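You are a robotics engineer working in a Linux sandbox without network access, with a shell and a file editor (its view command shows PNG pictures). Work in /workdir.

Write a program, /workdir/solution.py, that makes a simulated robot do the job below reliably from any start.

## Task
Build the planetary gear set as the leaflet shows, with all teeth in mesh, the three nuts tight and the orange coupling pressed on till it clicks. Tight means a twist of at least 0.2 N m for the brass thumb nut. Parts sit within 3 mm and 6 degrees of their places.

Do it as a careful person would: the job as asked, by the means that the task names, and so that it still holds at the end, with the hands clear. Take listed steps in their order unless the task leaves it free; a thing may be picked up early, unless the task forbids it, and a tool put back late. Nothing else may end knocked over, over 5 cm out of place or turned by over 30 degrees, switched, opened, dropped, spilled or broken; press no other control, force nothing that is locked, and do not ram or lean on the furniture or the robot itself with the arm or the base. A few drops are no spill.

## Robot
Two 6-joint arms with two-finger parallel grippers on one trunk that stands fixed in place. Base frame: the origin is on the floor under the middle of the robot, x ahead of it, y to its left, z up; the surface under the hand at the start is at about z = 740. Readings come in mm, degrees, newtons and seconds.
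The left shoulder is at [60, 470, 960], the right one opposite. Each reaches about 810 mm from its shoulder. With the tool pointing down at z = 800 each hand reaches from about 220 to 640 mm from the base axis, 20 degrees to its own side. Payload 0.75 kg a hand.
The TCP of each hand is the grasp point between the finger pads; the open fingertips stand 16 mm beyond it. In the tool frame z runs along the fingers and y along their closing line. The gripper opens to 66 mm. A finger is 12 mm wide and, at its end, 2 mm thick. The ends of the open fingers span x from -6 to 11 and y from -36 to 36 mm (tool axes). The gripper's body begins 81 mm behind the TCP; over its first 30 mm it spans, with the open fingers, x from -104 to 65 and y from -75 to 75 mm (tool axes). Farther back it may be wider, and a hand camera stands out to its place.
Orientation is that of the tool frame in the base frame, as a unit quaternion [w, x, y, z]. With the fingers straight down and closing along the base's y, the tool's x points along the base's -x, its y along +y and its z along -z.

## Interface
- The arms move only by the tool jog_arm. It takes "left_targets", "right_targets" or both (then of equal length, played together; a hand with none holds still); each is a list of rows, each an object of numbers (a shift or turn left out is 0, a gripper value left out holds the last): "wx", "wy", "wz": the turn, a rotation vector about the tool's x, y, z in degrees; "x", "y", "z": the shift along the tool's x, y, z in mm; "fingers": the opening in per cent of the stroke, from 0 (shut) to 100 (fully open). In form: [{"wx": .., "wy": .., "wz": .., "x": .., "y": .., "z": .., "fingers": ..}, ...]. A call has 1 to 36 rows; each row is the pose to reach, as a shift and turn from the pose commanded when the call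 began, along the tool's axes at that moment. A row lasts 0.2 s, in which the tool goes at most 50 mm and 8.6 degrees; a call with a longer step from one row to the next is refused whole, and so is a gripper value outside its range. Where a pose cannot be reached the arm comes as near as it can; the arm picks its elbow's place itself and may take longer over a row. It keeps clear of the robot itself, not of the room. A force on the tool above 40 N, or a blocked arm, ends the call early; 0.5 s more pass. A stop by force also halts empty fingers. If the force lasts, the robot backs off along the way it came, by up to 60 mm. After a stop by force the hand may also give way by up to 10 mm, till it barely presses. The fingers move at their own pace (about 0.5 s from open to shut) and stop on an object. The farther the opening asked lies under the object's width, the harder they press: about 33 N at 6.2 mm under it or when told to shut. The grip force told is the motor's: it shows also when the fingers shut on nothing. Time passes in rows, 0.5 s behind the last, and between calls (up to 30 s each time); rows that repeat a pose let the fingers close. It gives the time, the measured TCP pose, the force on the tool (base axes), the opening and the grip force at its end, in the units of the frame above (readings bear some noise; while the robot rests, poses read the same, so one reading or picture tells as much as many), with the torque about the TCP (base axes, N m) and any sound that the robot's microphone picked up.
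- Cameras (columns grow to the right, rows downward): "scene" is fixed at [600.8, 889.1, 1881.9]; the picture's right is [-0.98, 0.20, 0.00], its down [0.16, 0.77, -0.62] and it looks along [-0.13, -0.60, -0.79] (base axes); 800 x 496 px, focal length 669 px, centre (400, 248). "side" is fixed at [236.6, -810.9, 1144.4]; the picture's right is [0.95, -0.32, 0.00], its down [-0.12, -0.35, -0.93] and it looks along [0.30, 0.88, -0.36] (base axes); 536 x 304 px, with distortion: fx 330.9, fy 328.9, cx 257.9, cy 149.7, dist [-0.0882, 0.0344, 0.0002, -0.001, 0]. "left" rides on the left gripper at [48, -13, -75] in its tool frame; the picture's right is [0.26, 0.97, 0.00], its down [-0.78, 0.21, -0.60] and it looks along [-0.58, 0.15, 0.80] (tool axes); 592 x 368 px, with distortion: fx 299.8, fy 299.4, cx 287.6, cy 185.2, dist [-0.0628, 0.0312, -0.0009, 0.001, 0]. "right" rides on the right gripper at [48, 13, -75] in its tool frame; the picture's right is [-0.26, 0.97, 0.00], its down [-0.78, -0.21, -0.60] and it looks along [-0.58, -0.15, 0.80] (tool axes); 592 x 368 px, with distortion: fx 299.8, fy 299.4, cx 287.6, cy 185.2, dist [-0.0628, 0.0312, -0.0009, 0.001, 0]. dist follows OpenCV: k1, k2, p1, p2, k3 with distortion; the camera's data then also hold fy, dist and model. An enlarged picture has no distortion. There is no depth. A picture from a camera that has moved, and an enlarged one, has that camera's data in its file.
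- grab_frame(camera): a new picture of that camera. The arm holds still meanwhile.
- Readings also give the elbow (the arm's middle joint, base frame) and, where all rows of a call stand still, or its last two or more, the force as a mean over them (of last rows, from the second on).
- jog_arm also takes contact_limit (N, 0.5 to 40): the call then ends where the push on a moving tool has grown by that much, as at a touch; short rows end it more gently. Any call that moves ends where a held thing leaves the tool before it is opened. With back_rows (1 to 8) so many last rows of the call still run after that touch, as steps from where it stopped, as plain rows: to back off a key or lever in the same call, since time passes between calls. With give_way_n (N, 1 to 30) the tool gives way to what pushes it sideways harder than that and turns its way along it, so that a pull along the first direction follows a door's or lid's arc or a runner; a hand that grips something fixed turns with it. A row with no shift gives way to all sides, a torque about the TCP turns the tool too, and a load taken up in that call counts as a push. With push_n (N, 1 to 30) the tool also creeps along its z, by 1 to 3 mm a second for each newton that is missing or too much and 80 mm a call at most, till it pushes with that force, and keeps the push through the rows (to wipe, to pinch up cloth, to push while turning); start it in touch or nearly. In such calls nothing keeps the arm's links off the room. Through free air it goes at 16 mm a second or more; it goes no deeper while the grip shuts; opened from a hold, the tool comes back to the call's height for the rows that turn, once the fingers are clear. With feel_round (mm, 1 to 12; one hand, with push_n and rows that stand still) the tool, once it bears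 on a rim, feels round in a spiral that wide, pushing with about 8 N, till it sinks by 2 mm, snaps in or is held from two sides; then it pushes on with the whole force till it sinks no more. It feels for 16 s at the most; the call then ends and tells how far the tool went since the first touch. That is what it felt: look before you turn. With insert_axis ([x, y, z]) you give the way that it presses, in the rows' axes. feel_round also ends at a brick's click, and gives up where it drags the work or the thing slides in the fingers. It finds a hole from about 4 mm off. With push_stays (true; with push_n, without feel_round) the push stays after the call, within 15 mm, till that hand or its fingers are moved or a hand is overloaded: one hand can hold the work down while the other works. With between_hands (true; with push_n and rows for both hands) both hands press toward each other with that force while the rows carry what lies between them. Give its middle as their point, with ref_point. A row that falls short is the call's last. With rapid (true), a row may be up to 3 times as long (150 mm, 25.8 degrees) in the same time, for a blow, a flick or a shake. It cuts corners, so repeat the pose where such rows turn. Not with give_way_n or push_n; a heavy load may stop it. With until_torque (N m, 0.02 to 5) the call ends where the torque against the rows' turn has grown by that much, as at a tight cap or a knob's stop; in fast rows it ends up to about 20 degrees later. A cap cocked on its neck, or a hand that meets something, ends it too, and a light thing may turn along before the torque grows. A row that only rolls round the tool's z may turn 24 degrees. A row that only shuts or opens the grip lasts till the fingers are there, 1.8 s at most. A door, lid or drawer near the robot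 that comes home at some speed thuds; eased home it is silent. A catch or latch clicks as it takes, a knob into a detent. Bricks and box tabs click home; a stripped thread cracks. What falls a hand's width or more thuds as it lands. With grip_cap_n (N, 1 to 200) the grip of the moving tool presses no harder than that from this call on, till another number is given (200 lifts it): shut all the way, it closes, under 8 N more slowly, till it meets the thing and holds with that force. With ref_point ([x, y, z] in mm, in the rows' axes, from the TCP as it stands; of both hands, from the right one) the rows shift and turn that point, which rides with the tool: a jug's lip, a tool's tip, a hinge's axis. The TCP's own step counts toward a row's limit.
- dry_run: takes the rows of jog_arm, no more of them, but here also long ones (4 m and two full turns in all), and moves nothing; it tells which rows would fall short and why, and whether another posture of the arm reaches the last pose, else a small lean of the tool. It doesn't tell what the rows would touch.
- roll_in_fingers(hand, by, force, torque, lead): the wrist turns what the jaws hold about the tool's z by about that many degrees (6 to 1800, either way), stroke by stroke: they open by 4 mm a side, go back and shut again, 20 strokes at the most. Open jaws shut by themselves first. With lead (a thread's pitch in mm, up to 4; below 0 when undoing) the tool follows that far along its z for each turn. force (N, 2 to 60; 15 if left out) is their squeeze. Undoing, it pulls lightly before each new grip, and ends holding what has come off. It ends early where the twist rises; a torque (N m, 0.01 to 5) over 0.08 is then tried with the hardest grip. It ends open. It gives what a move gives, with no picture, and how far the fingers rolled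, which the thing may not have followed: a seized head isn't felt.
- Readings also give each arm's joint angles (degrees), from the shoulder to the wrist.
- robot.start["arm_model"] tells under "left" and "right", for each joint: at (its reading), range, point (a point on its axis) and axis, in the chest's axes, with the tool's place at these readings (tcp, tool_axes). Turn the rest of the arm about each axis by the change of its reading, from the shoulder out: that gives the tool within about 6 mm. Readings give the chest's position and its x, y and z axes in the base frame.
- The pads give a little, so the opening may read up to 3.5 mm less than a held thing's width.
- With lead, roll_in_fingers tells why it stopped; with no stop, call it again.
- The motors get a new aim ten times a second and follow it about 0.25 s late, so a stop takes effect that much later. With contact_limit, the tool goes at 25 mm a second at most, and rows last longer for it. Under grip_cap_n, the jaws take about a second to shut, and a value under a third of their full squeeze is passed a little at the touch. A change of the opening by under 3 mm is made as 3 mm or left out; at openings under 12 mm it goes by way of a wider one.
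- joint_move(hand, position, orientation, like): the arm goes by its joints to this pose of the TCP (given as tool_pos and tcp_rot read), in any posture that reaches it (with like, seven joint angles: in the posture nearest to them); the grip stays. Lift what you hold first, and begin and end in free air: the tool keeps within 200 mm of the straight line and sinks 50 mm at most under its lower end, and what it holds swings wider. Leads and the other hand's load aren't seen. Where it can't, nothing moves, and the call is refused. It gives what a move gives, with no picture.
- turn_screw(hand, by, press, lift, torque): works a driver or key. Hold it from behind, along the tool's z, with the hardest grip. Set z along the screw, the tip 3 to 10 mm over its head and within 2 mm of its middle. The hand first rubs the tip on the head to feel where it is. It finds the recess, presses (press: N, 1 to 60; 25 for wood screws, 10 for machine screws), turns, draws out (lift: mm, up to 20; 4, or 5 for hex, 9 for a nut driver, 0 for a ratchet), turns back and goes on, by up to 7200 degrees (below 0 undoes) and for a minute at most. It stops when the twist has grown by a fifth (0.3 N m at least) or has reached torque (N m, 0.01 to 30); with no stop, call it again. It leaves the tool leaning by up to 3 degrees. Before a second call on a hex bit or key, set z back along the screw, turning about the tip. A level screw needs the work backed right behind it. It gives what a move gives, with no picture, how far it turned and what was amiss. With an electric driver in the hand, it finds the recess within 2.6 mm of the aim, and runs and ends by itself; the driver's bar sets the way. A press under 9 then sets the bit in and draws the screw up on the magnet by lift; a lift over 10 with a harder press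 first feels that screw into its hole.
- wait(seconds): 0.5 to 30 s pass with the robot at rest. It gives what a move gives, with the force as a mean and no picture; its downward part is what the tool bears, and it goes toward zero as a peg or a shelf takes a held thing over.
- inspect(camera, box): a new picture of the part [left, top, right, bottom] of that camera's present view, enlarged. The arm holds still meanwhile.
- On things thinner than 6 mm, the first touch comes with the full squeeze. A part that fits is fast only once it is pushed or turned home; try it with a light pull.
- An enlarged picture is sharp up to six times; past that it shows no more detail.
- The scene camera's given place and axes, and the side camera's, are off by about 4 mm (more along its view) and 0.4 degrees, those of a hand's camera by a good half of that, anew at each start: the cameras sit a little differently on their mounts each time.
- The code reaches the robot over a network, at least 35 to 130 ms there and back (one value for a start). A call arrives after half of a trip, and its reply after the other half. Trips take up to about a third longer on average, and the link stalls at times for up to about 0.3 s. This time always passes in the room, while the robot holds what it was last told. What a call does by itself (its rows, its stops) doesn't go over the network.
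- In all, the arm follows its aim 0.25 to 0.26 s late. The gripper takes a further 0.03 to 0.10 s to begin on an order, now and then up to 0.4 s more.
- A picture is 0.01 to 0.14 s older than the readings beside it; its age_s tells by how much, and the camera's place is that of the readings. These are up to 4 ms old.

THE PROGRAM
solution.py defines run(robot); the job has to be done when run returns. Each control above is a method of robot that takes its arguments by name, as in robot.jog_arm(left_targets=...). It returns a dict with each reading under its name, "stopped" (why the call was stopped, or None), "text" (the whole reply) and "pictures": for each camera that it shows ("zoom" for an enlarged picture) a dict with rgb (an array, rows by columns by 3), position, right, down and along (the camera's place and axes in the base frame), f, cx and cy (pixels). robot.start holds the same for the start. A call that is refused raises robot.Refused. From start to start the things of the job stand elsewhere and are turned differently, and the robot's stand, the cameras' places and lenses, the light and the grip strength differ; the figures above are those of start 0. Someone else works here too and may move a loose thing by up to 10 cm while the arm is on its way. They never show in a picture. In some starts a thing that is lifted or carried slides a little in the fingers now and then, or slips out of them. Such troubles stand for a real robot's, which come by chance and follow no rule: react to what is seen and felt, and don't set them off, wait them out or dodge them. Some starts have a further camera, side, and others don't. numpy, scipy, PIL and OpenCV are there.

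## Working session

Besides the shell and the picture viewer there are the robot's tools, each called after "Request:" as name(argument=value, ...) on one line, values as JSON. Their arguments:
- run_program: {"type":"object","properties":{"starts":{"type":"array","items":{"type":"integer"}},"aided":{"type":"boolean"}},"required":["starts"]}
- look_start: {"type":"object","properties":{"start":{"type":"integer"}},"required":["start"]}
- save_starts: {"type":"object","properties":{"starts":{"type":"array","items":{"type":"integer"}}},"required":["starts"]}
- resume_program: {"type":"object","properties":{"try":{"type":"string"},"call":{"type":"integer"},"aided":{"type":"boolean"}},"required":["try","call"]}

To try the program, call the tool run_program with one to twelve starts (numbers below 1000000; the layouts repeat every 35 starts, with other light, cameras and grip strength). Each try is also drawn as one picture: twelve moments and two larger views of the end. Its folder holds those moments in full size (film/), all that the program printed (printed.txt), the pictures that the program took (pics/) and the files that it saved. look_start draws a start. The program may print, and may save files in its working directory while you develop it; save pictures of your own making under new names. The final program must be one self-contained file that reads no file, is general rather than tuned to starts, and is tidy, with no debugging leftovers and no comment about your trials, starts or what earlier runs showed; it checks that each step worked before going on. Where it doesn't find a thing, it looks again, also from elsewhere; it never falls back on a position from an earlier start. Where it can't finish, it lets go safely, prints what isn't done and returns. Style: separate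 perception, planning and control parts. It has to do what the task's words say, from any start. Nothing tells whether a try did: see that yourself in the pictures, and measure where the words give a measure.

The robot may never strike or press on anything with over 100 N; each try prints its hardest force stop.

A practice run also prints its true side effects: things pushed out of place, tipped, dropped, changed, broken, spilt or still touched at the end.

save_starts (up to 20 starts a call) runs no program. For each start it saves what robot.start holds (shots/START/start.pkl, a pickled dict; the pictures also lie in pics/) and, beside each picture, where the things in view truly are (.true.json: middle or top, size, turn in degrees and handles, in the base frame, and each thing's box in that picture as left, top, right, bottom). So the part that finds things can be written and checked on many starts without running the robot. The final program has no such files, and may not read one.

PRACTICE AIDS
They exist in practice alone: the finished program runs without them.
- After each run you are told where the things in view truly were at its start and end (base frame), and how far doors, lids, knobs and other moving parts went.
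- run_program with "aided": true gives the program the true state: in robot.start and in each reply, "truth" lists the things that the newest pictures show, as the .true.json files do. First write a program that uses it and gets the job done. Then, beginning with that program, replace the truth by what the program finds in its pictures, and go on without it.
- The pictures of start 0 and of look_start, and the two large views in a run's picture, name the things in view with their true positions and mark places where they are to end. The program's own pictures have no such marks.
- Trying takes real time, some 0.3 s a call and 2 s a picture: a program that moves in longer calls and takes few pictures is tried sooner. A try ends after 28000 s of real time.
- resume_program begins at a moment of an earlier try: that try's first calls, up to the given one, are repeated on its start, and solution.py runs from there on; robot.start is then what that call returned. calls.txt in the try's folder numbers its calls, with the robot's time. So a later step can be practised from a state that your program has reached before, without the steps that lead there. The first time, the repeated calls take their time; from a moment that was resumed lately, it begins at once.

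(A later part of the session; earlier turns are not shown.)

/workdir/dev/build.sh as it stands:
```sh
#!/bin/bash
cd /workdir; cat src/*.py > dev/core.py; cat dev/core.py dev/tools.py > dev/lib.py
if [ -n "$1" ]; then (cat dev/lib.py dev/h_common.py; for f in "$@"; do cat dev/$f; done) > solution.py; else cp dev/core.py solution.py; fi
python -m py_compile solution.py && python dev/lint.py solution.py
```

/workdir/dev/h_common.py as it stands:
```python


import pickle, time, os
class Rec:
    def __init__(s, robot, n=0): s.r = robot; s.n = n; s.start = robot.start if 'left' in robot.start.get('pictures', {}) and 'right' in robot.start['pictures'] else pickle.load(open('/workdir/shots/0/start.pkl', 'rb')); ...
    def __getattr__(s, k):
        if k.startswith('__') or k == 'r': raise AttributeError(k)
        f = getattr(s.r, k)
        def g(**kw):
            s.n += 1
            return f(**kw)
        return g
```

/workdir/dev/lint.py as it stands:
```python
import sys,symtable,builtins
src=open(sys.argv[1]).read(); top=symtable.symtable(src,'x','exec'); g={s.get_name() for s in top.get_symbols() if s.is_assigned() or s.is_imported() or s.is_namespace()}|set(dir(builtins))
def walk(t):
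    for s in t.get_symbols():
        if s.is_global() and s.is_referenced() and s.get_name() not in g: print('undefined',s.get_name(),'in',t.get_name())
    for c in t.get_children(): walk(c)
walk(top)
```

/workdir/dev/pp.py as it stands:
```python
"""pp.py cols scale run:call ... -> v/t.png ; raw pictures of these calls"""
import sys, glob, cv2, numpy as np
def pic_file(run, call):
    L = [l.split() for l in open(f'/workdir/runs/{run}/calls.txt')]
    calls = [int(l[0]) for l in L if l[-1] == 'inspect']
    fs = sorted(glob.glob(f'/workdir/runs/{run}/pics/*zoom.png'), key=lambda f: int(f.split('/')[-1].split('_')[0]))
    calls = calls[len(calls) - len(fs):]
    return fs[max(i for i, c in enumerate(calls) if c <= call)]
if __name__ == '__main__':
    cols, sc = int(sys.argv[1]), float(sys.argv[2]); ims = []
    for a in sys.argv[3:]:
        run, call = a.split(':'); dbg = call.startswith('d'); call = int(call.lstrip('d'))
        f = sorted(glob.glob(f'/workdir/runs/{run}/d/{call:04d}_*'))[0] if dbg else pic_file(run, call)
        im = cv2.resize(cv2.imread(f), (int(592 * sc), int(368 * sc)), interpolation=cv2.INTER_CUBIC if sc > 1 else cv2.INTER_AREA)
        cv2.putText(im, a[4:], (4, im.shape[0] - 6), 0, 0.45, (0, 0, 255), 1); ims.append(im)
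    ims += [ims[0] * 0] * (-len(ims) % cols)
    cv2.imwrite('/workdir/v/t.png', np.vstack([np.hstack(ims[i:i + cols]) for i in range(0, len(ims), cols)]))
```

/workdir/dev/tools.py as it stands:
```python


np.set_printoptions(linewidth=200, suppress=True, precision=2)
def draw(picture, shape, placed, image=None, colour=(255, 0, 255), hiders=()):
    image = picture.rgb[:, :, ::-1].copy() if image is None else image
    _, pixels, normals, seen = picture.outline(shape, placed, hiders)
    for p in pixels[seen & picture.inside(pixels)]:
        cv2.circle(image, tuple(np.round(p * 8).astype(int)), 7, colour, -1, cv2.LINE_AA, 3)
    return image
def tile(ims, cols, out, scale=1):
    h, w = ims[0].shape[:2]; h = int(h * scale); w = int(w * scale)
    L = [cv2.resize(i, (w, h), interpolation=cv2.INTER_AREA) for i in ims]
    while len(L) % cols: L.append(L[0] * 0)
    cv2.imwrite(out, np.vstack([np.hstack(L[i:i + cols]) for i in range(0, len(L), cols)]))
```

Request:
run_program(starts=[59,60,61,62,63,64,65,66,67,68,69,77])

```text
start 59: the program ran to its end; ended at 1128 s after 796 calls; force stops 2, the hardest at 40 N; side effects: none; picture: runs/046_start59/film.png
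truly, at the start (base frame, mm): gear housing middle [508.0, 100.0, 790.0], turned -18.0 degrees; large bearing middle [439.0, 250.0, 746.0], turned -74.0 degrees; planet carrier middle [659.0, 401.0, 762.0], turned 80.0 degrees; planet pin middle [483.0, 342.0, 756.0], turned -7.0 degrees; bronze bush middle [694.0, 479.0, 749.0], turned 41.0 degrees; planet gear middle [275.0, 210.0, 748.0], turned 42.0 degrees; planet pin middle [369.0, 131.0, 756.0], turned 6.0 degrees; bronze bush middle [416.0, 317.0, 749.0], turned 119.0 degrees; planet gear middle [451.0, 400.0, 748.0], turned -26.0 degrees; planet pin middle [641.0, 248.0, 756.0], turned -106.0 degrees; bronze bush middle [404.0, 508.0, 749.0], turned 108.0 degrees; planet gear middle [485.0, 487.0, 748.0], turned -97.0 degrees; ring gear middle [504.0, -105.0, 749.0], turned -92.0 degrees; sun gear shaft middle [336.0, 230.0, 775.0], turned -105.0 degrees; carrier top middle [569.0, -284.0, 745.0], turned 168.0 degrees; housing cover middle [330.0, -137.0, 756.0], turned 82.0 degrees
truly, at the end (base frame, mm): gear housing middle [445.0, 174.0, 790.0], turned -17.0 degrees; large bearing middle [449.0, 173.0, 776.0], turned -82.0 degrees; planet carrier middle [455.0, 178.0, 793.0], turned 43.0 degrees; planet gear middle [471.0, 194.0, 804.0], turned 125.0 degrees; planet pin middle [456.0, 144.0, 803.0], turned 10.0 degrees; bronze bush middle [420.0, 183.0, 804.0], turned 102.0 degrees; planet gear middle [420.0, 183.0, 805.0], turned -49.0 degrees; planet pin middle [420.0, 182.0, 803.0], turned -93.0 degrees; bronze bush middle [456.0, 144.0, 803.0], turned 68.0 degrees; planet gear middle [456.0, 144.0, 804.0], turned -132.0 degrees; ring gear middle [442.0, 176.0, 816.0], turned -39.0 degrees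; sun gear shaft middle [336.0, 230.0, 775.0], turned -105.0 degrees; carrier top middle [569.0, -284.0, 745.0], turned 168.0 degrees; housing cover middle [330.0, -137.0, 756.0], turned 82.0 degrees; small bearing middle [373.0, -350.0, 745.0], turned -40.0 degrees; brass thumb nut middle [308.0, 296.0, 747.0], turned 166.0 degrees
Trying again: the planet pin does not sit in its place.
Trying again: the ring gear is not where it was.
Trying again: the ring gear does not sit in its place.
Stopping: no ring gear was found.
Not mounted: ring gear, sun gear shaft, carrier top, housing cover, small bearing, thumb nut, orange coupling.

start 60: the program ran to its end; ended at 1459 s after 901 calls; force stops 5, the hardest at 40 N; side effects: none; picture: runs/046_start60/film.png
truly, at the start (base frame, mm): gear housing middle [476.0, -56.0, 790.0], turned -94.0 degrees; large bearing middle [287.0, 10.0, 746.0], turned -168.0 degrees; planet carrier middle [535.0, 348.0, 763.0], turned 166.0 degrees; planet pin middle [306.0, 346.0, 756.0], turned 69.0 degrees; bronze bush middle [411.0, 170.0, 749.0], turned -87.0 degrees; planet gear middle [434.0, 247.0, 748.0], turned -81.0 degrees; planet pin middle [450.0, 202.0, 756.0], turned -110.0 degrees; bronze bush middle [370.0, 357.0, 749.0], turned 107.0 degrees; planet gear middle [314.0, 238.0, 748.0], turned -138.0 degrees; planet pin middle [551.0, 79.0, 756.0], turned -143.0 degrees; bronze bush middle [275.0, -51.0, 749.0], turned -15.0 degrees; planet gear middle [650.0, 270.0, 748.0], turned -89.0 degrees; ring gear middle [504.0, -301.0, 749.0], turned 1.0 degrees; sun gear shaft middle [598.0, 16.0, 775.0], turned 179.0 degrees; carrier top middle [515.0, -532.0, 745.0], turned -163.0 degrees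; housing cover middle [334.0, -294.0, 756.0], turned -83.0 degrees
truly, at the end (base frame, mm): gear housing middle [419.0, -121.0, 790.0], turned -93.0 degrees; large bearing middle [419.0, -124.0, 776.0], turned 171.0 degrees; planet carrier middle [419.0, -117.0, 793.0], turned 89.0 degrees; planet pin middle [445.0, -139.0, 802.0], turned 31.0 degrees; bronze bush middle [419.0, -95.0, 803.0], turned -120.0 degrees; planet gear middle [445.0, -139.0, 804.0], turned -171.0 degrees; planet pin middle [419.0, -95.0, 802.0], turned -144.0 degrees; bronze bush middle [444.0, -139.0, 803.0], turned 15.0 degrees; planet gear middle [393.0, -139.0, 804.0], turned 163.0 degrees; planet pin middle [393.0, -139.0, 802.0], turned -153.0 degrees; bronze bush middle [393.0, -139.0, 803.0], turned -30.0 degrees; planet gear middle [419.0, -95.0, 804.0], turned -148.0 degrees; ring gear middle [410.0, -129.0, 803.0], turned 27.0 degrees; sun gear shaft middle [419.0, -125.0, 831.0], turned 161.0 degrees; carrier top middle [412.0, -128.0, 816.0], turned -150.0 degrees; housing cover middle [419.0, -115.0, 828.0], turned -93.0 degrees
Trying again: the planet gear does not sit in its place.
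The gear set is built.

start 61: the program ran to its end; ended at 1535 s after 997 calls; force stops 9, the hardest at 40 N; side effects: none; picture: runs/046_start61/film.png
truly, at the start (base frame, mm): gear housing middle [505.0, -49.0, 790.0], turned -91.0 degrees; large bearing middle [427.0, 128.0, 746.0], turned 83.0 degrees; planet carrier middle [732.0, 251.0, 762.0], turned -97.0 degrees; planet pin middle [669.0, 244.0, 756.0], turned 93.0 degrees; bronze bush middle [635.0, -161.0, 749.0], turned -175.0 degrees; planet gear middle [312.0, 217.0, 748.0], turned -145.0 degrees; planet pin middle [415.0, 328.0, 756.0], turned -12.0 degrees; bronze bush middle [401.0, 202.0, 749.0], turned -96.0 degrees; planet gear middle [389.0, 269.0, 748.0], turned 86.0 degrees; planet pin middle [364.0, -28.0, 756.0], turned -48.0 degrees; bronze bush middle [449.0, 199.0, 749.0], turned 147.0 degrees; planet gear middle [628.0, 200.0, 748.0], turned -110.0 degrees; ring gear middle [516.0, -265.0, 749.0], turned -88.0 degrees; sun gear shaft middle [382.0, 19.0, 775.0], turned 179.0 degrees; carrier top middle [674.0, -339.0, 745.0], turned -21.0 degrees; housing cover middle [330.0, -265.0, 756.0], turned 39.0 degrees
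truly, at the end (base frame, mm): gear housing middle [435.0, -157.0, 790.0], turned -99.0 degrees; large bearing middle [435.0, -161.0, 776.0], turned 31.0 degrees; planet carrier middle [428.0, -164.0, 793.0], turned -153.0 degrees; planet pin middle [460.0, -177.0, 802.0], turned 44.0 degrees; bronze bush middle [460.0, -177.0, 803.0], turned -167.0 degrees; planet gear middle [460.0, -177.0, 804.0], turned 128.0 degrees; planet pin middle [436.0, -130.0, 802.0], turned -64.0 degrees; bronze bush middle [437.0, -131.0, 803.0], turned -141.0 degrees; planet gear middle [436.0, -130.0, 804.0], turned 36.0 degrees; planet pin middle [408.0, -174.0, 802.0], turned -52.0 degrees; bronze bush middle [408.0, -174.0, 803.0], turned 90.0 degrees; planet gear middle [408.0, -174.0, 804.0], turned 177.0 degrees; ring gear middle [435.0, -151.0, 803.0], turned -99.0 degrees; sun gear shaft middle [435.0, -160.0, 831.0], turned 163.0 degrees; carrier top middle [442.0, -164.0, 816.0], turned -33.0 degrees; housing cover middle [343.0, -348.0, 756.0], turned 31.0 degrees
Trying again: the large bearing is not where it was.
Trying again: the planet pin does not sit in its place.
Trying again: the ring gear caught on its way in.
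Trying again: the ring gear slipped out of the fingers.
Trying again: the housing cover caught on its way in.
Trying again: the housing cover caught on its way in.
Trying again: the housing cover caught on its way in.
Trying again: the housing cover caught on its way in.
Stopping: too many mishaps.
Not mounted: housing cover, small bearing, thumb nut, orange coupling.

start 62: the program ran to its end; ended at 541 s after 362 calls; force stops 11, the hardest at 40 N; side effects: none; picture: runs/046_start62/film.png
truly, at the start (base frame, mm): gear housing middle [531.0, -8.0, 790.0], turned -95.0 degrees; large bearing middle [446.0, 161.0, 746.0], turned 1.0 degrees; planet carrier middle [766.0, 325.0, 762.0], turned 114.0 degrees; planet pin middle [561.0, 112.0, 756.0], turned -26.0 degrees; bronze bush middle [521.0, 183.0, 749.0], turned 116.0 degrees; planet gear middle [364.0, 169.0, 748.0], turned 72.0 degrees; planet pin middle [674.0, 87.0, 756.0], turned 110.0 degrees; bronze bush middle [301.0, 110.0, 749.0], turned -114.0 degrees; planet gear middle [638.0, 454.0, 748.0], turned 49.0 degrees; planet pin middle [355.0, 367.0, 756.0], turned -119.0 degrees; bronze bush middle [535.0, 291.0, 749.0], turned 161.0 degrees; planet gear middle [404.0, 295.0, 748.0], turned -166.0 degrees; ring gear middle [570.0, -195.0, 749.0], turned -90.0 degrees; sun gear shaft middle [368.0, 104.0, 775.0], turned -171.0 degrees; carrier top middle [729.0, -251.0, 745.0], turned -106.0 degrees; housing cover middle [419.0, -193.0, 756.0], turned -91.0 degrees
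truly, at the end (base frame, mm): gear housing middle [424.0, 143.0, 790.0], turned -95.0 degrees; large bearing middle [424.0, 139.0, 776.0], turned -4.0 degrees; planet carrier middle [431.0, 134.0, 793.0], turned -35.0 degrees; planet pin middle [449.0, 121.0, 802.0], turned -18.0 degrees; bronze bush middle [483.0, 337.0, 749.0], turned 130.0 degrees; planet gear middle [426.0, 375.0, 748.0], turned 93.0 degrees; planet pin middle [674.0, 87.0, 756.0], turned 110.0 degrees; bronze bush middle [301.0, 110.0, 749.0], turned -114.0 degrees; planet gear middle [638.0, 454.0, 748.0], turned 49.0 degrees; planet pin middle [397.0, 126.0, 802.0], turned -162.0 degrees; bronze bush middle [535.0, 291.0, 749.0], turned 161.0 degrees; planet gear middle [404.0, 295.0, 748.0], turned -166.0 degrees; ring gear middle [570.0, -195.0, 749.0], turned -90.0 degrees; sun gear shaft middle [372.0, 437.0, 775.0], turned -125.0 degrees; carrier top middle [729.0, -251.0, 745.0], turned -106.0 degrees; housing cover middle [419.0, -193.0, 756.0], turned -91.0 degrees
Trying again: the planet gear is not where it was.
Stopping: there is no room to move the planet pin.
Not mounted: planet pin, bronze bush, planet gear, ring gear, sun gear shaft, carrier top, housing cover, small bearing, thumb nut, orange coupling.

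start 63: the program ran to its end; ended at 1684 s after 1081 calls; force stops 6, the hardest at 60 N; side effects: none; picture: runs/046_start63/film.png
truly, at the start (base frame, mm): gear housing middle [499.0, 10.0, 790.0], turned -90.0 degrees; large bearing middle [376.0, 187.0, 746.0], turned -42.0 degrees; planet carrier middle [637.0, 232.0, 762.0], turned -126.0 degrees; planet pin middle [322.0, 35.0, 756.0], turned -114.0 degrees; bronze bush middle [478.0, 340.0, 749.0], turned 127.0 degrees; planet gear middle [473.0, 278.0, 748.0], turned -45.0 degrees; planet pin middle [718.0, 334.0, 756.0], turned -153.0 degrees; bronze bush middle [629.0, -33.0, 749.0], turned 139.0 degrees; planet gear middle [386.0, 259.0, 748.0], turned 37.0 degrees; planet pin middle [300.0, -55.0, 756.0], turned -137.0 degrees; bronze bush middle [385.0, 324.0, 749.0], turned 34.0 degrees; planet gear middle [286.0, 254.0, 748.0], turned -4.0 degrees; ring gear middle [537.0, -199.0, 749.0], turned -165.0 degrees; sun gear shaft middle [367.0, -42.0, 775.0], turned -140.0 degrees; carrier top middle [549.0, -379.0, 745.0], turned -4.0 degrees; housing cover middle [366.0, -202.0, 756.0], turned -90.0 degrees
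truly, at the end (base frame, mm): gear housing middle [432.0, -125.0, 790.0], turned -92.0 degrees; large bearing middle [432.0, -129.0, 776.0], turned -90.0 degrees; planet carrier middle [426.0, -132.0, 793.0], turned -153.0 degrees; planet pin middle [458.0, -145.0, 802.0], turned -95.0 degrees; bronze bush middle [406.0, -143.0, 803.0], turned 61.0 degrees; planet gear middle [406.0, -143.0, 804.0], turned -113.0 degrees; planet pin middle [434.0, -99.0, 802.0], turned 130.0 degrees; bronze bush middle [434.0, -99.0, 803.0], turned -171.0 degrees; planet gear middle [434.0, -99.0, 804.0], turned 7.0 degrees; planet pin middle [406.0, -143.0, 802.0], turned -126.0 degrees; bronze bush middle [458.0, -145.0, 803.0], turned -62.0 degrees; planet gear middle [458.0, -145.0, 804.0], turned -66.0 degrees; ring gear middle [441.0, -134.0, 803.0], turned 148.0 degrees; sun gear shaft middle [432.0, -129.0, 831.0], turned -145.0 degrees; carrier top middle [433.0, -122.0, 816.0], turned 88.0 degrees; housing cover middle [432.0, -119.0, 828.0], turned -92.0 degrees
Trying again: the housing cover is not where it was.
Trying again: the sun gear shaft is not where it was.
Trying again: the planet pin is not where it was.
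Trying again: the planet pin is not where it was.
Trying again: the nut is not on its stud.
The gear set is built.

start 64: the program ran to its end; ended at 1581 s after 1008 calls; force stops 2, the hardest at 40 N; side effects: none; picture: runs/046_start64/film.png
truly, at the start (base frame, mm): gear housing middle [514.0, 133.0, 790.0], turned 163.0 degrees; large bearing middle [438.0, 460.0, 746.0], turned 27.0 degrees; planet carrier middle [628.0, 468.0, 762.0], turned 15.0 degrees; planet pin middle [363.0, 221.0, 756.0], turned -77.0 degrees; bronze bush middle [331.0, 467.0, 749.0], turned -24.0 degrees; planet gear middle [313.0, 89.0, 748.0], turned -123.0 degrees; planet pin middle [480.0, 359.0, 756.0], turned 151.0 degrees; bronze bush middle [464.0, 577.0, 749.0], turned -100.0 degrees; planet gear middle [559.0, 556.0, 748.0], turned 120.0 degrees; planet pin middle [645.0, 376.0, 756.0], turned -101.0 degrees; bronze bush middle [304.0, 409.0, 749.0], turned 59.0 degrees; planet gear middle [363.0, 384.0, 748.0], turned 38.0 degrees; ring gear middle [549.0, -104.0, 749.0], turned 103.0 degrees; sun gear shaft middle [317.0, 168.0, 775.0], turned 97.0 degrees; carrier top middle [301.0, -350.0, 745.0], turned 57.0 degrees; housing cover middle [353.0, -55.0, 756.0], turned -85.0 degrees
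truly, at the end (base frame, mm): gear housing middle [466.0, 162.0, 790.0], turned 161.0 degrees; large bearing middle [462.0, 163.0, 776.0], turned -8.0 degrees; planet carrier middle [469.0, 160.0, 793.0], turned -21.0 degrees; planet pin middle [439.0, 144.0, 802.0], turned -77.0 degrees; bronze bush middle [458.0, 192.0, 803.0], turned -58.0 degrees; planet gear middle [457.0, 192.0, 804.0], turned -98.0 degrees; planet pin middle [490.0, 152.0, 802.0], turned 128.0 degrees; bronze bush middle [490.0, 152.0, 803.0], turned -153.0 degrees; planet gear middle [490.0, 153.0, 804.0], turned 69.0 degrees; planet pin middle [458.0, 192.0, 802.0], turned -160.0 degrees; bronze bush middle [439.0, 144.0, 803.0], turned 24.0 degrees; planet gear middle [439.0, 145.0, 804.0], turned 68.0 degrees; ring gear middle [471.0, 160.0, 803.0], turned 162.0 degrees; sun gear shaft middle [462.0, 163.0, 831.0], turned 105.0 degrees; carrier top middle [461.0, 171.0, 816.0], turned 99.0 degrees; housing cover middle [460.0, 172.0, 828.0], turned -79.0 degrees
Trying again: the bronze bush is not where it was.
The gear set is built.

start 65: the program ran to its end; ended at 2025 s after 1171 calls; force stops 12, the hardest at 56 N; side effects: none; picture: runs/046_start65/film.png
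truly, at the start (base frame, mm): gear housing middle [490.0, -14.0, 790.0], turned -91.0 degrees; large bearing middle [288.0, -29.0, 746.0], turned 82.0 degrees; planet carrier middle [670.0, 359.0, 762.0], turned 25.0 degrees; planet pin middle [450.0, 169.0, 756.0], turned 73.0 degrees; bronze bush middle [313.0, 52.0, 749.0], turned -162.0 degrees; planet gear middle [321.0, 108.0, 748.0], turned 37.0 degrees; planet pin middle [392.0, 94.0, 756.0], turned 73.0 degrees; bronze bush middle [354.0, 350.0, 749.0], turned -93.0 degrees; planet gear middle [284.0, 347.0, 748.0], turned 134.0 degrees; planet pin middle [442.0, 310.0, 756.0], turned 72.0 degrees; bronze bush middle [480.0, 434.0, 749.0], turned 72.0 degrees; planet gear middle [274.0, 219.0, 748.0], turned -151.0 degrees; ring gear middle [540.0, -210.0, 749.0], turned -142.0 degrees; sun gear shaft middle [397.0, 155.0, 775.0], turned 134.0 degrees; carrier top middle [503.0, -405.0, 745.0], turned -24.0 degrees; housing cover middle [323.0, -240.0, 756.0], turned -91.0 degrees
truly, at the end (base frame, mm): gear housing middle [412.0, 113.0, 790.0], turned -91.0 degrees; large bearing middle [412.0, 109.0, 776.0], turned 99.0 degrees; planet carrier middle [418.0, 106.0, 793.0], turned -30.0 degrees; planet pin middle [386.0, 94.0, 802.0], turned 57.0 degrees; bronze bush middle [411.0, 140.0, 803.0], turned -148.0 degrees; planet gear middle [411.0, 140.0, 804.0], turned 48.0 degrees; planet pin middle [437.0, 95.0, 802.0], turned 94.0 degrees; bronze bush middle [386.0, 95.0, 803.0], turned -81.0 degrees; planet gear middle [386.0, 94.0, 804.0], turned 147.0 degrees; planet pin middle [411.0, 140.0, 802.0], turned 43.0 degrees; bronze bush middle [437.0, 95.0, 803.0], turned 37.0 degrees; planet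 gear middle [437.0, 95.0, 804.0], turned -142.0 degrees; ring gear middle [412.0, 119.0, 803.0], turned -91.0 degrees; sun gear shaft middle [411.0, 110.0, 831.0], turned 131.0 degrees; carrier top middle [411.0, 118.0, 816.0], turned 90.0 degrees; housing cover middle [412.0, 119.0, 828.0], turned -91.0 degrees
Trying again: the bronze bush is not where it was.
Trying again: the nut does not come tight.
Trying again: the nut is not on its stud.
Trying again: the nut is not on its stud.
Trying again: the thumb nut is not where it was.
Stopping: no thumb nut was found.
Not mounted: thumb nut, orange coupling.

start 66: the program ran to its end; ended at 1761 s after 1034 calls; force stops 7, the hardest at 56 N; side effects: none; picture: runs/046_start66/film.png
truly, at the start (base frame, mm): gear housing middle [518.0, 43.0, 790.0], turned -83.0 degrees; large bearing middle [397.0, 405.0, 746.0], turned 28.0 degrees; planet carrier middle [628.0, 445.0, 762.0], turned 111.0 degrees; planet pin middle [434.0, 318.0, 756.0], turned -54.0 degrees; bronze bush middle [370.0, 17.0, 749.0], turned 172.0 degrees; planet gear middle [313.0, 340.0, 748.0], turned -167.0 degrees; planet pin middle [616.0, 332.0, 756.0], turned -94.0 degrees; bronze bush middle [614.0, 210.0, 749.0], turned -122.0 degrees; planet gear middle [476.0, 193.0, 748.0], turned 141.0 degrees; planet pin middle [408.0, 203.0, 756.0], turned 129.0 degrees; bronze bush middle [280.0, 263.0, 749.0], turned 55.0 degrees; planet gear middle [313.0, 424.0, 748.0], turned 17.0 degrees; ring gear middle [539.0, -315.0, 749.0], turned -66.0 degrees; sun gear shaft middle [332.0, 88.0, 775.0], turned -119.0 degrees; carrier top middle [296.0, -344.0, 745.0], turned 5.0 degrees; housing cover middle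 [363.0, -188.0, 756.0], turned -85.0 degrees
truly, at the end (base frame, mm): gear housing middle [395.0, 134.0, 790.0], turned -87.0 degrees; large bearing middle [395.0, 131.0, 776.0], turned -7.0 degrees; planet carrier middle [394.0, 138.0, 793.0], turned 94.0 degrees; planet pin middle [392.0, 160.0, 802.0], turned -75.0 degrees; bronze bush middle [392.0, 160.0, 803.0], turned -99.0 degrees; planet gear middle [392.0, 160.0, 804.0], turned 175.0 degrees; planet pin middle [370.0, 114.0, 802.0], turned -157.0 degrees; bronze bush middle [370.0, 114.0, 803.0], turned -145.0 degrees; planet gear middle [421.0, 118.0, 804.0], turned 126.0 degrees; planet pin middle [422.0, 118.0, 802.0], turned 126.0 degrees; bronze bush middle [421.0, 118.0, 803.0], turned 69.0 degrees; planet gear middle [370.0, 114.0, 804.0], turned 30.0 degrees; ring gear middle [394.0, 140.0, 803.0], turned -87.0 degrees; sun gear shaft middle [395.0, 131.0, 831.0], turned -105.0 degrees; carrier top middle [394.0, 138.0, 816.0], turned 95.0 degrees; housing cover middle [394.0, 140.0, 828.0], turned -87.0 degrees
The gear set is built.

start 67: the program ran to its end; ended at 160 s after 93 calls; force stops 0; side effects: none; picture: runs/046_start67/film.png
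truly, at the start (base frame, mm): gear housing middle [555.0, 8.0, 790.0], turned -90.0 degrees; large bearing middle [355.0, 365.0, 746.0], turned -65.0 degrees; planet carrier middle [705.0, 341.0, 762.0], turned 30.0 degrees; planet pin middle [528.0, 207.0, 756.0], turned -85.0 degrees; bronze bush middle [317.0, 104.0, 749.0], turned -151.0 degrees; planet gear middle [370.0, 16.0, 748.0], turned -36.0 degrees; planet pin middle [546.0, 389.0, 756.0], turned 90.0 degrees; bronze bush middle [344.0, 152.0, 749.0], turned -45.0 degrees; planet gear middle [514.0, 309.0, 748.0], turned 62.0 degrees; planet pin middle [393.0, 68.0, 756.0], turned -145.0 degrees; bronze bush middle [606.0, 440.0, 749.0], turned 113.0 degrees; planet gear middle [408.0, 113.0, 748.0], turned -26.0 degrees; ring gear middle [601.0, -210.0, 749.0], turned 87.0 degrees; sun gear shaft middle [441.0, 256.0, 775.0], turned 39.0 degrees; carrier top middle [745.0, -317.0, 745.0], turned -92.0 degrees; housing cover middle [426.0, -189.0, 756.0], turned -73.0 degrees
truly, at the end (base frame, mm): gear housing middle [555.0, 8.0, 790.0], turned -90.0 degrees; large bearing middle [355.0, 365.0, 746.0], turned -65.0 degrees; planet carrier middle [705.0, 341.0, 762.0], turned 30.0 degrees; planet pin middle [528.0, 207.0, 756.0], turned -85.0 degrees; bronze bush middle [317.0, 104.0, 749.0], turned -151.0 degrees; planet gear middle [370.0, 16.0, 748.0], turned -36.0 degrees; planet pin middle [546.0, 389.0, 756.0], turned 90.0 degrees; bronze bush middle [344.0, 152.0, 749.0], turned -45.0 degrees; planet gear middle [514.0, 309.0, 748.0], turned 62.0 degrees; planet pin middle [393.0, 68.0, 756.0], turned -145.0 degrees; bronze bush middle [606.0, 440.0, 749.0], turned 113.0 degrees;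 planet gear middle [408.0, 113.0, 748.0], turned -26.0 degrees; ring gear middle [601.0, -210.0, 749.0], turned 87.0 degrees; sun gear shaft middle [441.0, 256.0, 775.0], turned 39.0 degrees; carrier top middle [745.0, -317.0, 745.0], turned -92.0 degrees; housing cover middle [486.0, -417.0, 756.0], turned -102.0 degrees
Stopping: there is no room to move the gear housing.
Not mounted: large bearing, planet carrier, planet pin, bronze bush, planet gear, ring gear, sun gear shaft, carrier top, housing cover, small bearing, thumb nut, orange coupling.

start 68: the program ran to its end; ended at 1472 s after 939 calls; force stops 1, the hardest at 40 N; side effects: none; picture: runs/046_start68/film.png
truly, at the start (base frame, mm): gear housing middle [492.0, 153.0, 790.0], turned -92.0 degrees; large bearing middle [323.0, 147.0, 746.0], turned -24.0 degrees; planet carrier middle [628.0, 512.0, 762.0], turned -52.0 degrees; planet pin middle [419.0, 331.0, 756.0], turned -36.0 degrees; bronze bush middle [283.0, 236.0, 749.0], turned 63.0 degrees; planet gear middle [472.0, 594.0, 748.0], turned 136.0 degrees; planet pin middle [407.0, 386.0, 756.0], turned -73.0 degrees; bronze bush middle [374.0, 257.0, 749.0], turned 135.0 degrees; planet gear middle [252.0, 321.0, 748.0], turned -157.0 degrees; planet pin middle [386.0, 155.0, 756.0], turned -60.0 degrees; bronze bush middle [312.0, 413.0, 749.0], turned 102.0 degrees; planet gear middle [395.0, 513.0, 748.0], turned 15.0 degrees; ring gear middle [537.0, -21.0, 749.0], turned -86.0 degrees; sun gear shaft middle [468.0, 440.0, 775.0], turned -117.0 degrees; carrier top middle [705.0, -140.0, 745.0], turned 36.0 degrees; housing cover middle [340.0, -49.0, 756.0], turned -85.0 degrees
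truly, at the end (base frame, mm): gear housing middle [456.0, 183.0, 790.0], turned -92.0 degrees; large bearing middle [456.0, 179.0, 776.0], turned -11.0 degrees; planet carrier middle [450.0, 175.0, 793.0], turned -151.0 degrees; planet pin middle [457.0, 208.0, 802.0], turned -60.0 degrees; bronze bush middle [482.0, 163.0, 803.0], turned 74.0 degrees; planet gear middle [482.0, 163.0, 804.0], turned 77.0 degrees; planet pin middle [482.0, 163.0, 802.0], turned -94.0 degrees; bronze bush middle [457.0, 208.0, 803.0], turned 133.0 degrees; planet gear middle [430.0, 164.0, 804.0], turned -140.0 degrees; planet pin middle [430.0, 164.0, 802.0], turned -72.0 degrees; bronze bush middle [431.0, 164.0, 803.0], turned 104.0 degrees; planet gear middle [457.0, 208.0, 804.0], turned -44.0 degrees; ring gear middle [456.0, 188.0, 803.0], turned -92.0 degrees; sun gear shaft middle [456.0, 178.0, 831.0], turned -164.0 degrees; carrier top middle [456.0, 186.0, 816.0], turned 89.0 degrees; housing cover middle [456.0, 188.0, 828.0], turned -92.0 degrees
The gear set is built.

start 69: the program ran to its end; ended at 809 s after 514 calls; force stops 0; side effects: none; picture: runs/046_start69/film.png
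truly, at the start (base frame, mm): gear housing middle [497.0, 108.0, 790.0], turned -87.0 degrees; large bearing middle [326.0, 202.0, 746.0], turned -127.0 degrees; planet carrier middle [561.0, 523.0, 762.0], turned 93.0 degrees; planet pin middle [465.0, 241.0, 756.0], turned -150.0 degrees; bronze bush middle [390.0, 368.0, 749.0], turned -120.0 degrees; planet gear middle [420.0, 302.0, 748.0], turned 83.0 degrees; planet pin middle [548.0, 384.0, 760.0], turned -54.0 degrees; bronze bush middle [326.0, 527.0, 749.0], turned 47.0 degrees; planet gear middle [335.0, 86.0, 748.0], turned -164.0 degrees; planet pin middle [607.0, 144.0, 756.0], turned 70.0 degrees; bronze bush middle [294.0, 365.0, 749.0], turned -152.0 degrees; planet gear middle [323.0, 437.0, 748.0], turned -90.0 degrees; ring gear middle [503.0, -191.0, 749.0], turned -168.0 degrees; sun gear shaft middle [367.0, 7.0, 775.0], turned -174.0 degrees; carrier top middle [394.0, -370.0, 745.0], turned -162.0 degrees; housing cover middle [320.0, -114.0, 756.0], turned -162.0 degrees
truly, at the end (base frame, mm): gear housing middle [398.0, 128.0, 790.0], turned -90.0 degrees; large bearing middle [398.0, 124.0, 776.0], turned -127.0 degrees; planet carrier middle [399.0, 131.0, 793.0], turned 90.0 degrees; planet pin middle [399.0, 154.0, 802.0], turned -177.0 degrees; bronze bush middle [390.0, 368.0, 749.0], turned -120.0 degrees; planet gear middle [420.0, 302.0, 748.0], turned 83.0 degrees; planet pin middle [548.0, 384.0, 760.0], turned -54.0 degrees; bronze bush middle [326.0, 527.0, 749.0], turned 47.0 degrees; planet gear middle [462.0, 361.0, 748.0], turned -129.0 degrees; planet pin middle [425.0, 109.0, 802.0], turned 56.0 degrees; bronze bush middle [294.0, 365.0, 749.0], turned -152.0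 degrees; planet gear middle [323.0, 437.0, 748.0], turned -90.0 degrees; ring gear middle [503.0, -191.0, 749.0], turned -168.0 degrees; sun gear shaft middle [402.0, 511.0, 775.0], turned -105.0 degrees; carrier top middle [394.0, -370.0, 745.0], turned -162.0 degrees; housing cover middle [320.0, -114.0, 756.0], turned -162.0 degrees
Stopping: no planet pin was found.
Not mounted: planet pin, bronze bush, planet gear, ring gear, sun gear shaft, carrier top, housing cover, small bearing, thumb nut, orange coupling.

start 77: the program ran to its end; ended at 1554 s after 949 calls; force stops 1, the hardest at 40 N; side effects: none; picture: runs/046_start77/film.png
truly, at the start (base frame, mm): gear housing middle [503.0, 134.0, 790.0], turned 3.0 degrees; large bearing middle [354.0, 168.0, 746.0], turned -163.0 degrees; planet carrier middle [305.0, 497.0, 762.0], turned 97.0 degrees; planet pin middle [617.0, 477.0, 756.0], turned 89.0 degrees; bronze bush middle [646.0, 229.0, 749.0], turned 87.0 degrees; planet gear middle [473.0, 508.0, 748.0], turned 154.0 degrees; planet pin middle [566.0, 271.0, 756.0], turned 102.0 degrees; bronze bush middle [320.0, 324.0, 749.0], turned -87.0 degrees; planet gear middle [290.0, 229.0, 748.0], turned -96.0 degrees; planet pin middle [343.0, 217.0, 756.0], turned 1.0 degrees; bronze bush middle [383.0, 283.0, 749.0], turned -73.0 degrees; planet gear middle [667.0, 440.0, 748.0], turned -46.0 degrees; ring gear middle [525.0, -35.0, 749.0], turned -90.0 degrees; sun gear shaft middle [440.0, 275.0, 775.0], turned -146.0 degrees; carrier top middle [576.0, -311.0, 745.0], turned 131.0 degrees; housing cover middle [362.0, -110.0, 756.0], turned -80.0 degrees
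truly, at the end (base frame, mm): gear housing middle [464.0, 160.0, 790.0], turned 2.0 degrees; large bearing middle [468.0, 160.0, 776.0], turned -139.0 degrees; planet carrier middle [471.0, 167.0, 793.0], turned 63.0 degrees; planet pin middle [481.0, 187.0, 802.0], turned 55.0 degrees; bronze bush middle [438.0, 159.0, 803.0], turned 86.0 degrees; planet gear middle [484.0, 135.0, 804.0], turned 97.0 degrees; planet pin middle [484.0, 135.0, 802.0], turned 89.0 degrees; bronze bush middle [482.0, 187.0, 803.0], turned -93.0 degrees; planet gear middle [438.0, 158.0, 804.0], turned -95.0 degrees; planet pin middle [438.0, 159.0, 802.0], turned 8.0 degrees; bronze bush middle [484.0, 135.0, 803.0], turned -81.0 degrees; planet gear middle [482.0, 187.0, 804.0], turned -24.0 degrees; ring gear middle [458.0, 160.0, 803.0], turned 2.0 degrees; sun gear shaft middle [467.0, 160.0, 831.0], turned -162.0 degrees; carrier top middle [461.0, 160.0, 816.0], turned -177.0 degrees; housing cover middle [457.0, 160.0, 828.0], turned 2.0 degrees
Trying again: the carrier top caught on its way in.
Trying again: the thumb nut slipped out of the fingers.
Trying again: the nut does not run down its stud.
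The gear set is built.
```

View /workdir/runs/046_start60/film.png

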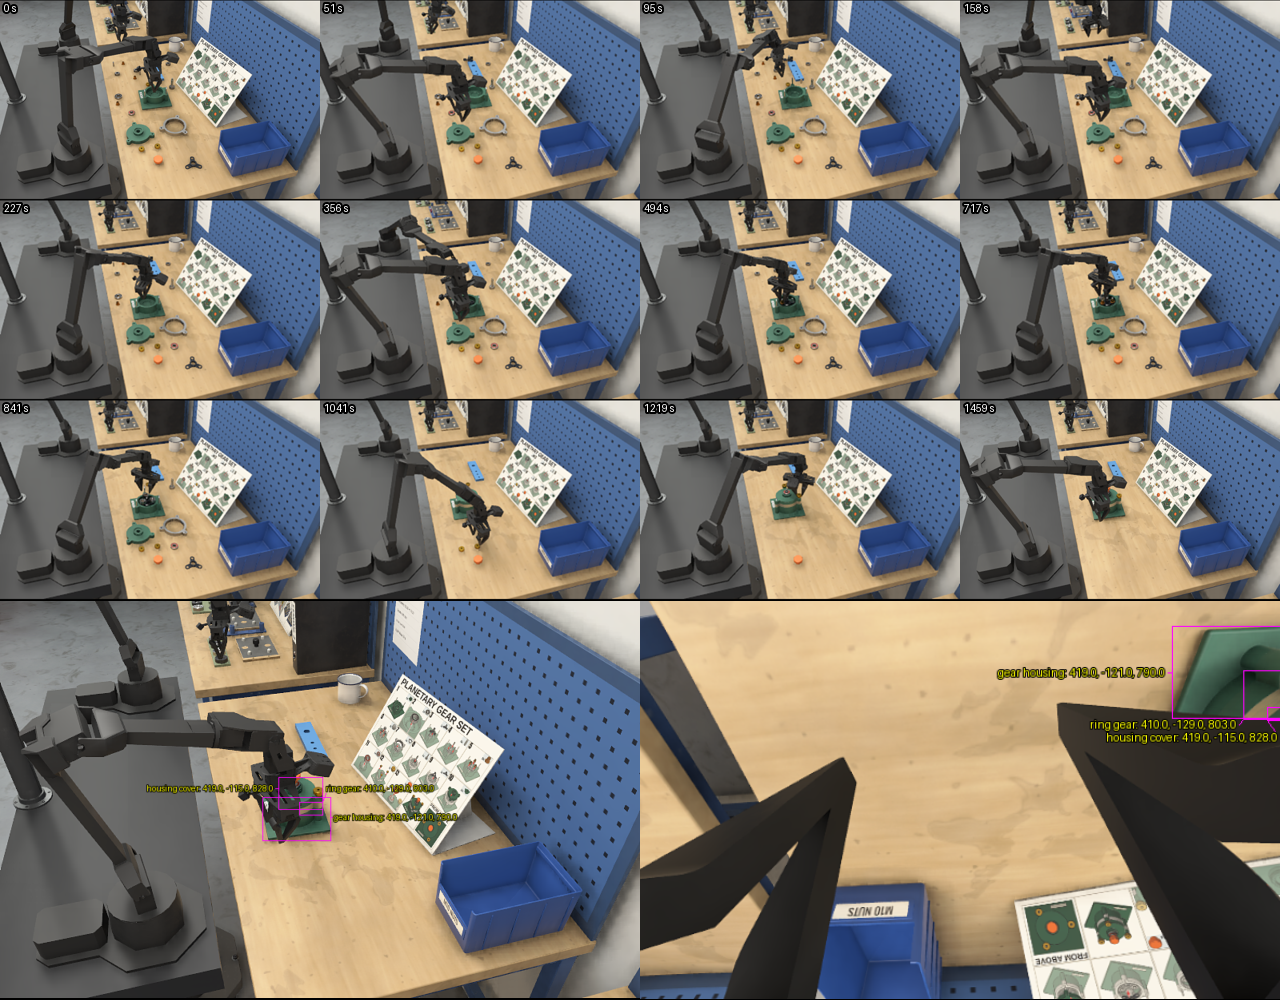

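```bash
cd /workdir; dev/build.sh; ls runs/046_start60 runs/046_start60/film; for s in 59 60 61 62 63 64 65 66 67 68 69 77; do tail -1 runs/046_start$s/log.txt; done; grep -n "MOUNT.*nut" runs/046_start60/log.txt; dev/lg 046_start60 860 901 | head -70
```

```text
runs/046_start60:
calls.txt
ck
d
film
film.png
follow.pkl
log.txt
map.png
moves.pkl
pics
printed.txt
solution.py
texts.txt

runs/046_start60/film:
00_0s.png
01_51s.png
02_95s.png
03_158s.png
04_227s.png
05_356s.png
06_494s.png
07_717s.png
08_841s.png
09_1041s.png
10_1219s.png
11_1459s.png
 796 1127.9 END real 1728 cpu 137
 901 1458.7 END real 2897 cpu 92
 997 1534.5 END real 2755 cpu 101
 362  540.7 END real 824 cpu 75
1081 1683.7 END real 3234 cpu 108
1008 1581.4 END real 3225 cpu 127
1171 2025.1 END real 3715 cpu 194
1034 1760.6 END real 3392 cpu 129
  93  160.1 END real 277 cpu 32
 939 1472.2 END real 3101 cpu 91
 514  809.4 END real 1171 cpu 108
 949 1553.6 END real 3466 cpu 108
395: 680 1035.0 MOUNT right thumb nut (407 -404) cost 0.3 head 11 lean 0 -> (428 -60)
418: 741 1150.5 MOUNT right thumb nut (336 -401) cost 0.4 head 14 lean 0 -> (480 -162)
450: 817 1297.0 MOUNT right thumb nut (291 28) cost 0.3 head 65 lean 0 -> (365 -156)
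 860 1377.3 seated 0.86 n80 [0.3 -0.4 1.7 0.1 -0.4 -0.]
 862 1386.9 roll 155 Tz 0.07 w 24.5 False
 863 1394.2 roll 145 Tz 0.09 w 24.5 False
 866 1398.7 seated 0.93 n80 [0.4 -0.3 1. 0.1 -0.1 -0.]
 868 1410.2 roll 155 Tz 0.27 w 24.5 False
 870 1414.4 roll 145 Tz -0.12 w 24.5 True
 871 1415.4 roll 2 Tz 0.22 w 24.5 False
 872 1416.3 roll 2 Tz 0.46 w 24.5 False
 873 1417.3 roll 2 Tz 0.43 w 24.5 False
 880 1425.2 asm 0.70 n563 [0.4 0.2 -0.1] carrier 0.00 63.6
 881 1425.2 seated 0.92 n80 [-0.2 -0.4 -0.2 0.3 -0. -0.]
 881 1425.2 MOUNT right orange coupling (388 -481) cost 0.0 head -2 lean 0 -> (425 -127)
 883 1431.1 loose 0.84 [-0.4 -3. -1.6 0.1 0. 0.]
 886 1435.5 gripped w 36.4 F 33.5 err [0.4 -0.3 -0.]
 888 1437.3 held 0.77 n91 [0.1 0.2 -0.5 0.1 -0.1 -0.]
 890 1443.2 held 0.78 n91 [-0.2 0. 0.1 -0. 0.3 -0.]
 891 1443.2 align [0.1 0.5 19.8 0.1 0.3 -0.2] asm 0.67 n216 [0.1 0.2 -0.2] carrier 0.00 63.6
 892 1445.6 sink 5.2 [-0.4 0.2 7.8 -0. 0.1 0.1] F [0.1 0.4 7.8]
 894 1448.3 !! heard snap
 899 1454.0 asm 0.73 n268 [0.2 0.3 -0.6] carrier 0.00 63.6
 900 1454.0 seated 0.86 n103 [-0.5 0.4 1.7 -0.2 0.4 0.]
 901 1458.7 END real 2897 cpu 92
```

```bash
cd /workdir; for s in 60 63 64 66 68 77; do grep -A40 "MOUNT.*coupling" runs/046_start$s/log.txt | grep -E "sink|heard|seated" | sed -E 's/  +/ /g' | tr '\n' '|' | cut -c1-260; echo; done; grep -n "MISHAP\|MESH\|SEARCH" runs/046_start59/log.txt | cut -c1-120
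```

```text
 892 1445.6 sink 5.2 [-0.4 0.2 7.8 -0. 0.1 0.1] F [0.1 0.4 7.8]| 894 1448.3 !! heard snap| 900 1454.0 seated 0.86 n103 [-0.5 0.4 1.7 -0.2 0.4 0. ]|

1072 1670.8 sink 5.2 [-0.1 0. 7.8 -0. 0. 0.1] F [1.5 1.1 7.7]|1074 1673.5 !! heard snap|1080 1679.0 seated 0.77 n103 [-0.7 -0.1 0.8 0.2 0.1 -0. ]|

 998 1568.3 sink 5.2 [-1.2 0. 8.4 0. 0. 0. ] F [ 0.1 -0.2 7.7]|1001 1571.3 !! heard snap|1007 1576.6 seated 0.82 n103 [ 0.1 1.1 1.8 0.1 -0.1 -0. ]|

1025 1747.2 sink 5.2 [-0.7 -0.7 7.2 -0.3 -0.1 -0.1] F [ 0.7 -0.7 7.2]|1027 1750.1 !! heard snap|1033 1756.0 seated 0.84 n102 [-0. 0.9 0.8 0.1 -0. 0. ]|

 926 1452.8 sink 5.2 [ 0.8 -1.2 10.7 -0.5 0.2 0.2] F [-4.8 2.4 7.6]| 929 1458.0 sink 5.2 [ 0.5 1.1 7.3 0.5 -0.1 -0.1] F [ 4.1 -2. 0.3]| 932 1462.2 !! heard snap| 938 1467.5 seated 0.81 n103 [ 0.2 1.5 1.5 0.4 -0.2 -0.2]|

 940 1539.4 sink 5.2 [-0.2 0.1 7.5 -0. -0. 0. ] F [ 1.9 -2.7 6.8]| 942 1542.2 !! heard snap| 948 1548.6 seated 0.81 n102 [ 0. 0.6 1.4 0.6 -0.2 -0. ]|

137: 232  338.2 !! MISHAP the planet pin does not sit in its place
235: 403  575.2 !! MISHAP the ring gear is not where it was
236: 403  575.2 SEARCH ring gear
270: 460  692.6 MESH True [-0.6, 2.6, -2.3] carrier 0.60 61.0
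285: 476  717.0 !! MISHAP the ring gear slipped out of the fingers
292: 488  733.7 !! MISHAP the ring gear does not sit in its place
293: 488  733.7 SEARCH ring gear
414: 650  937.2 SEARCH ring gear
```

```bash
cd /workdir; grep "MESH" runs/046_start*/log.txt | cut -c10-120; grep -n "MISHAP\|SEARCH" runs/046_start61/log.txt | cut -c1-120
```

```text
start59/log.txt: 460  692.6 MESH True [-0.6, 2.6, -2.3] carrier 0.60 61.0
start60/log.txt: 531  835.9 MESH False [10.3, 1.9, -1.7] carrier 0.63 62.4
start60/log.txt: 553  858.0 MESH True [-1.3, 1.5, -2.0] carrier 0.69 62.4
start61/log.txt: 702 1105.9 MESH False [7.4, -0.3, 0.7] carrier 0.61 64.4
start61/log.txt: 723 1126.3 MESH True [0.4, -0.7, 0.4] carrier 0.61 64.2
start63/log.txt: 633  957.6 MESH True [-2.3, -0.1, -2.2] carrier 0.59 178.2
start64/log.txt: 584  880.8 MESH True [-1.5, -2.7, -2.8] carrier 0.67 177.7
start65/log.txt: 516  823.0 MESH True [-0.9, -1.2, -0.2] carrier 0.67 61.3
start66/log.txt: 555  914.7 MESH True [3.2, 3.3, 4.0] carrier 0.72 -177.9
start68/log.txt: 452  643.9 MESH False [7.0, 4.2, 4.7] carrier 0.69 61.2
start68/log.txt: 475  666.8 MESH True [-0.9, 2.1, 2.6] carrier 0.70 60.5
start77/log.txt: 436  686.6 MESH True [-1.1, -0.7, -0.2] carrier 0.63 60.0
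133: 280  436.4 !! MISHAP the large bearing is not where it was
134: 280  436.4 SEARCH large bearing
206: 412  658.9 !! MISHAP the planet pin does not sit in its place
408: 760 1183.5 !! MISHAP the ring gear caught on its way in
412: 763 1189.2 !! MISHAP the ring gear slipped out of the fingers
491: 875 1342.5 !! MISHAP the housing cover caught on its way in
518: 911 1399.7 !! MISHAP the housing cover caught on its way in
546: 949 1457.4 !! MISHAP the housing cover caught on its way in
574: 988 1516.0 !! MISHAP the housing cover caught on its way in
```

```bash
cd /workdir; dev/lg 046_start59 455 488; python dev/pp.py 3 0.75 046_start59:d468 046_start59:d471 046_start59:d473 046_start59:480 046_start59:483 046_start59:486; ls runs/046_start59/d | awk -F_ '$1>=460 && $1<=490' | tr '\n' ' '
```

```text
 456 692.6 ~off l [1.1 5.6 -3.2] [0.65, 0.03, 0.6, -0.06, -0.22, 0.73] sag [-0.1, 0.1, -0.0, 0.0, 0.0, 0.1] True
 457 692.6 asm 0.60 n216 [0.1 0.2 -0.] carrier 0.60 61.0
 458 692.6 seated 0.63 n80 [0.1 -0.2 0.5 0.5 0.3 -0.1]
 459 692.6 seated 0.66 n78 [0.3 0.2 0.6 -0. -0.4 0.7]
 460 692.6 seated 0.60 n81 [-0. -0. 0.6 0.7 -0.7 0.6]
 460 692.6 MESH True [-0.6, 2.6, -2.3] carrier 0.60 61.0
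 460 692.6 MOUNT left ring gear (300 11) cost 2.3 head -2 lean 0 -> (454 166)
 462 698.5 loose 0.86 [-0.2 -1. 0.5 0. 0. -0.1]
 466 703.6 gripped w 12.2 F 33.0 err [0.5 -1.1 -0.3]
 467 705.5 ~off l [-3.1 3.7 -9.] [-0.13, 0.91, 0.33, 0.11, -0.03, 0.07] sag [-0.1, 0.6, 0.0, 0.0, 0.0, -0.1] True
 468 705.5 held 0.88 n29 [-0.1 2.1 -0.6 0.1 -0.2 -1.4]
 469 710.0 ~off l [-11.3 -7.1 5.5] [-1.28, -1.09, 0.69, -0.63, 0.88, -0.81] sag [-1.0, -0.1, 0.4, 0.0, 0.6, -0.6] True
 470 710.0 held 0.55 n27 [-2.1 2.2 -4.3 7.1 0.3 -0.8]
 471 710.0 align [-6.8 14.3 52.8 7.4 0.4 -2.3] asm 0.44 n94 [0.4 -0.5 -0.3] carrier 0.49 61.0
 472 713.5 ~off l [-3.7 -9.2 -2.4] [-0.91, 0.37, -0.12, -0.78, -0.64, 1.38] sag [-1.5, 0.1, 0.4, -0.5, 0.2, 0.4] True
 473 713.5 align [-8.3 7.6 50.2 0.2 0.6 -2.1] asm 0.41 n80 [0.6 -0.5 -0.9] carrier 0.56 60.5
 474 715.7 ~off l [-3.8 -8.8 1.] [-0.95, 0.04, -0.3, -0.58, -0.08, 0.66] sag [-2.2, 0.1, 0.3, -0.8, 0.2, 0.7] True
 475 715.7 align [-7.6 5.9 50.3 0.1 0.5 -1.] asm 0.39 n71 [-0. -0.4 -0.5] carrier 0.57 61.0
 476 717.0 !! STOP stopped in row 2 (left hand): the held thing left the tool; the commanded pose is now the measured one
 476 717.0 ~off l [9.7 10.5 4.3] [1.64, -0.31, -0.37, 0.38, 0.09, -0.94] sag [-2.2, 0.1, 0.3, -0.8, 0.2, 0.7] False
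 476 717.0 !! MISHAP the ring gear slipped out of the fingers
 480 721.7 asm 0.39 n63 [-0.1 0. -0.] carrier 0.49 59.7
 481 721.7 seated 0.34 n54 [-1. 0. 2.1 -0.3 -1.4 1.3]
 484 728.4 asm 0.48 n159 [0. -0.3 0.1] carrier 0.53 59.6
 485 728.4 seated 0.31 n141 [-0.1 0.1 11.1 -0.2 0.9 0.2]
 487 733.7 asm 0.47 n185 [-0. -0. -0.] carrier 0.55 59.5
 488 733.7 seated 0.26 n136 [1.3 -0.2 9. 0.2 -0.1 1.1]
 488 733.7 !! MISHAP the ring gear does not sit in its place
 488 733.7 SEARCH ring gear
0460_seated.jpg 0462_loose.jpg 0468_held.jpg 0470_held.jpg 0471_align.jpg 0473_align.jpg 0475_align.jpg 0481_seated.jpg 0485_seated.jpg 0488_seated.jpg 
```

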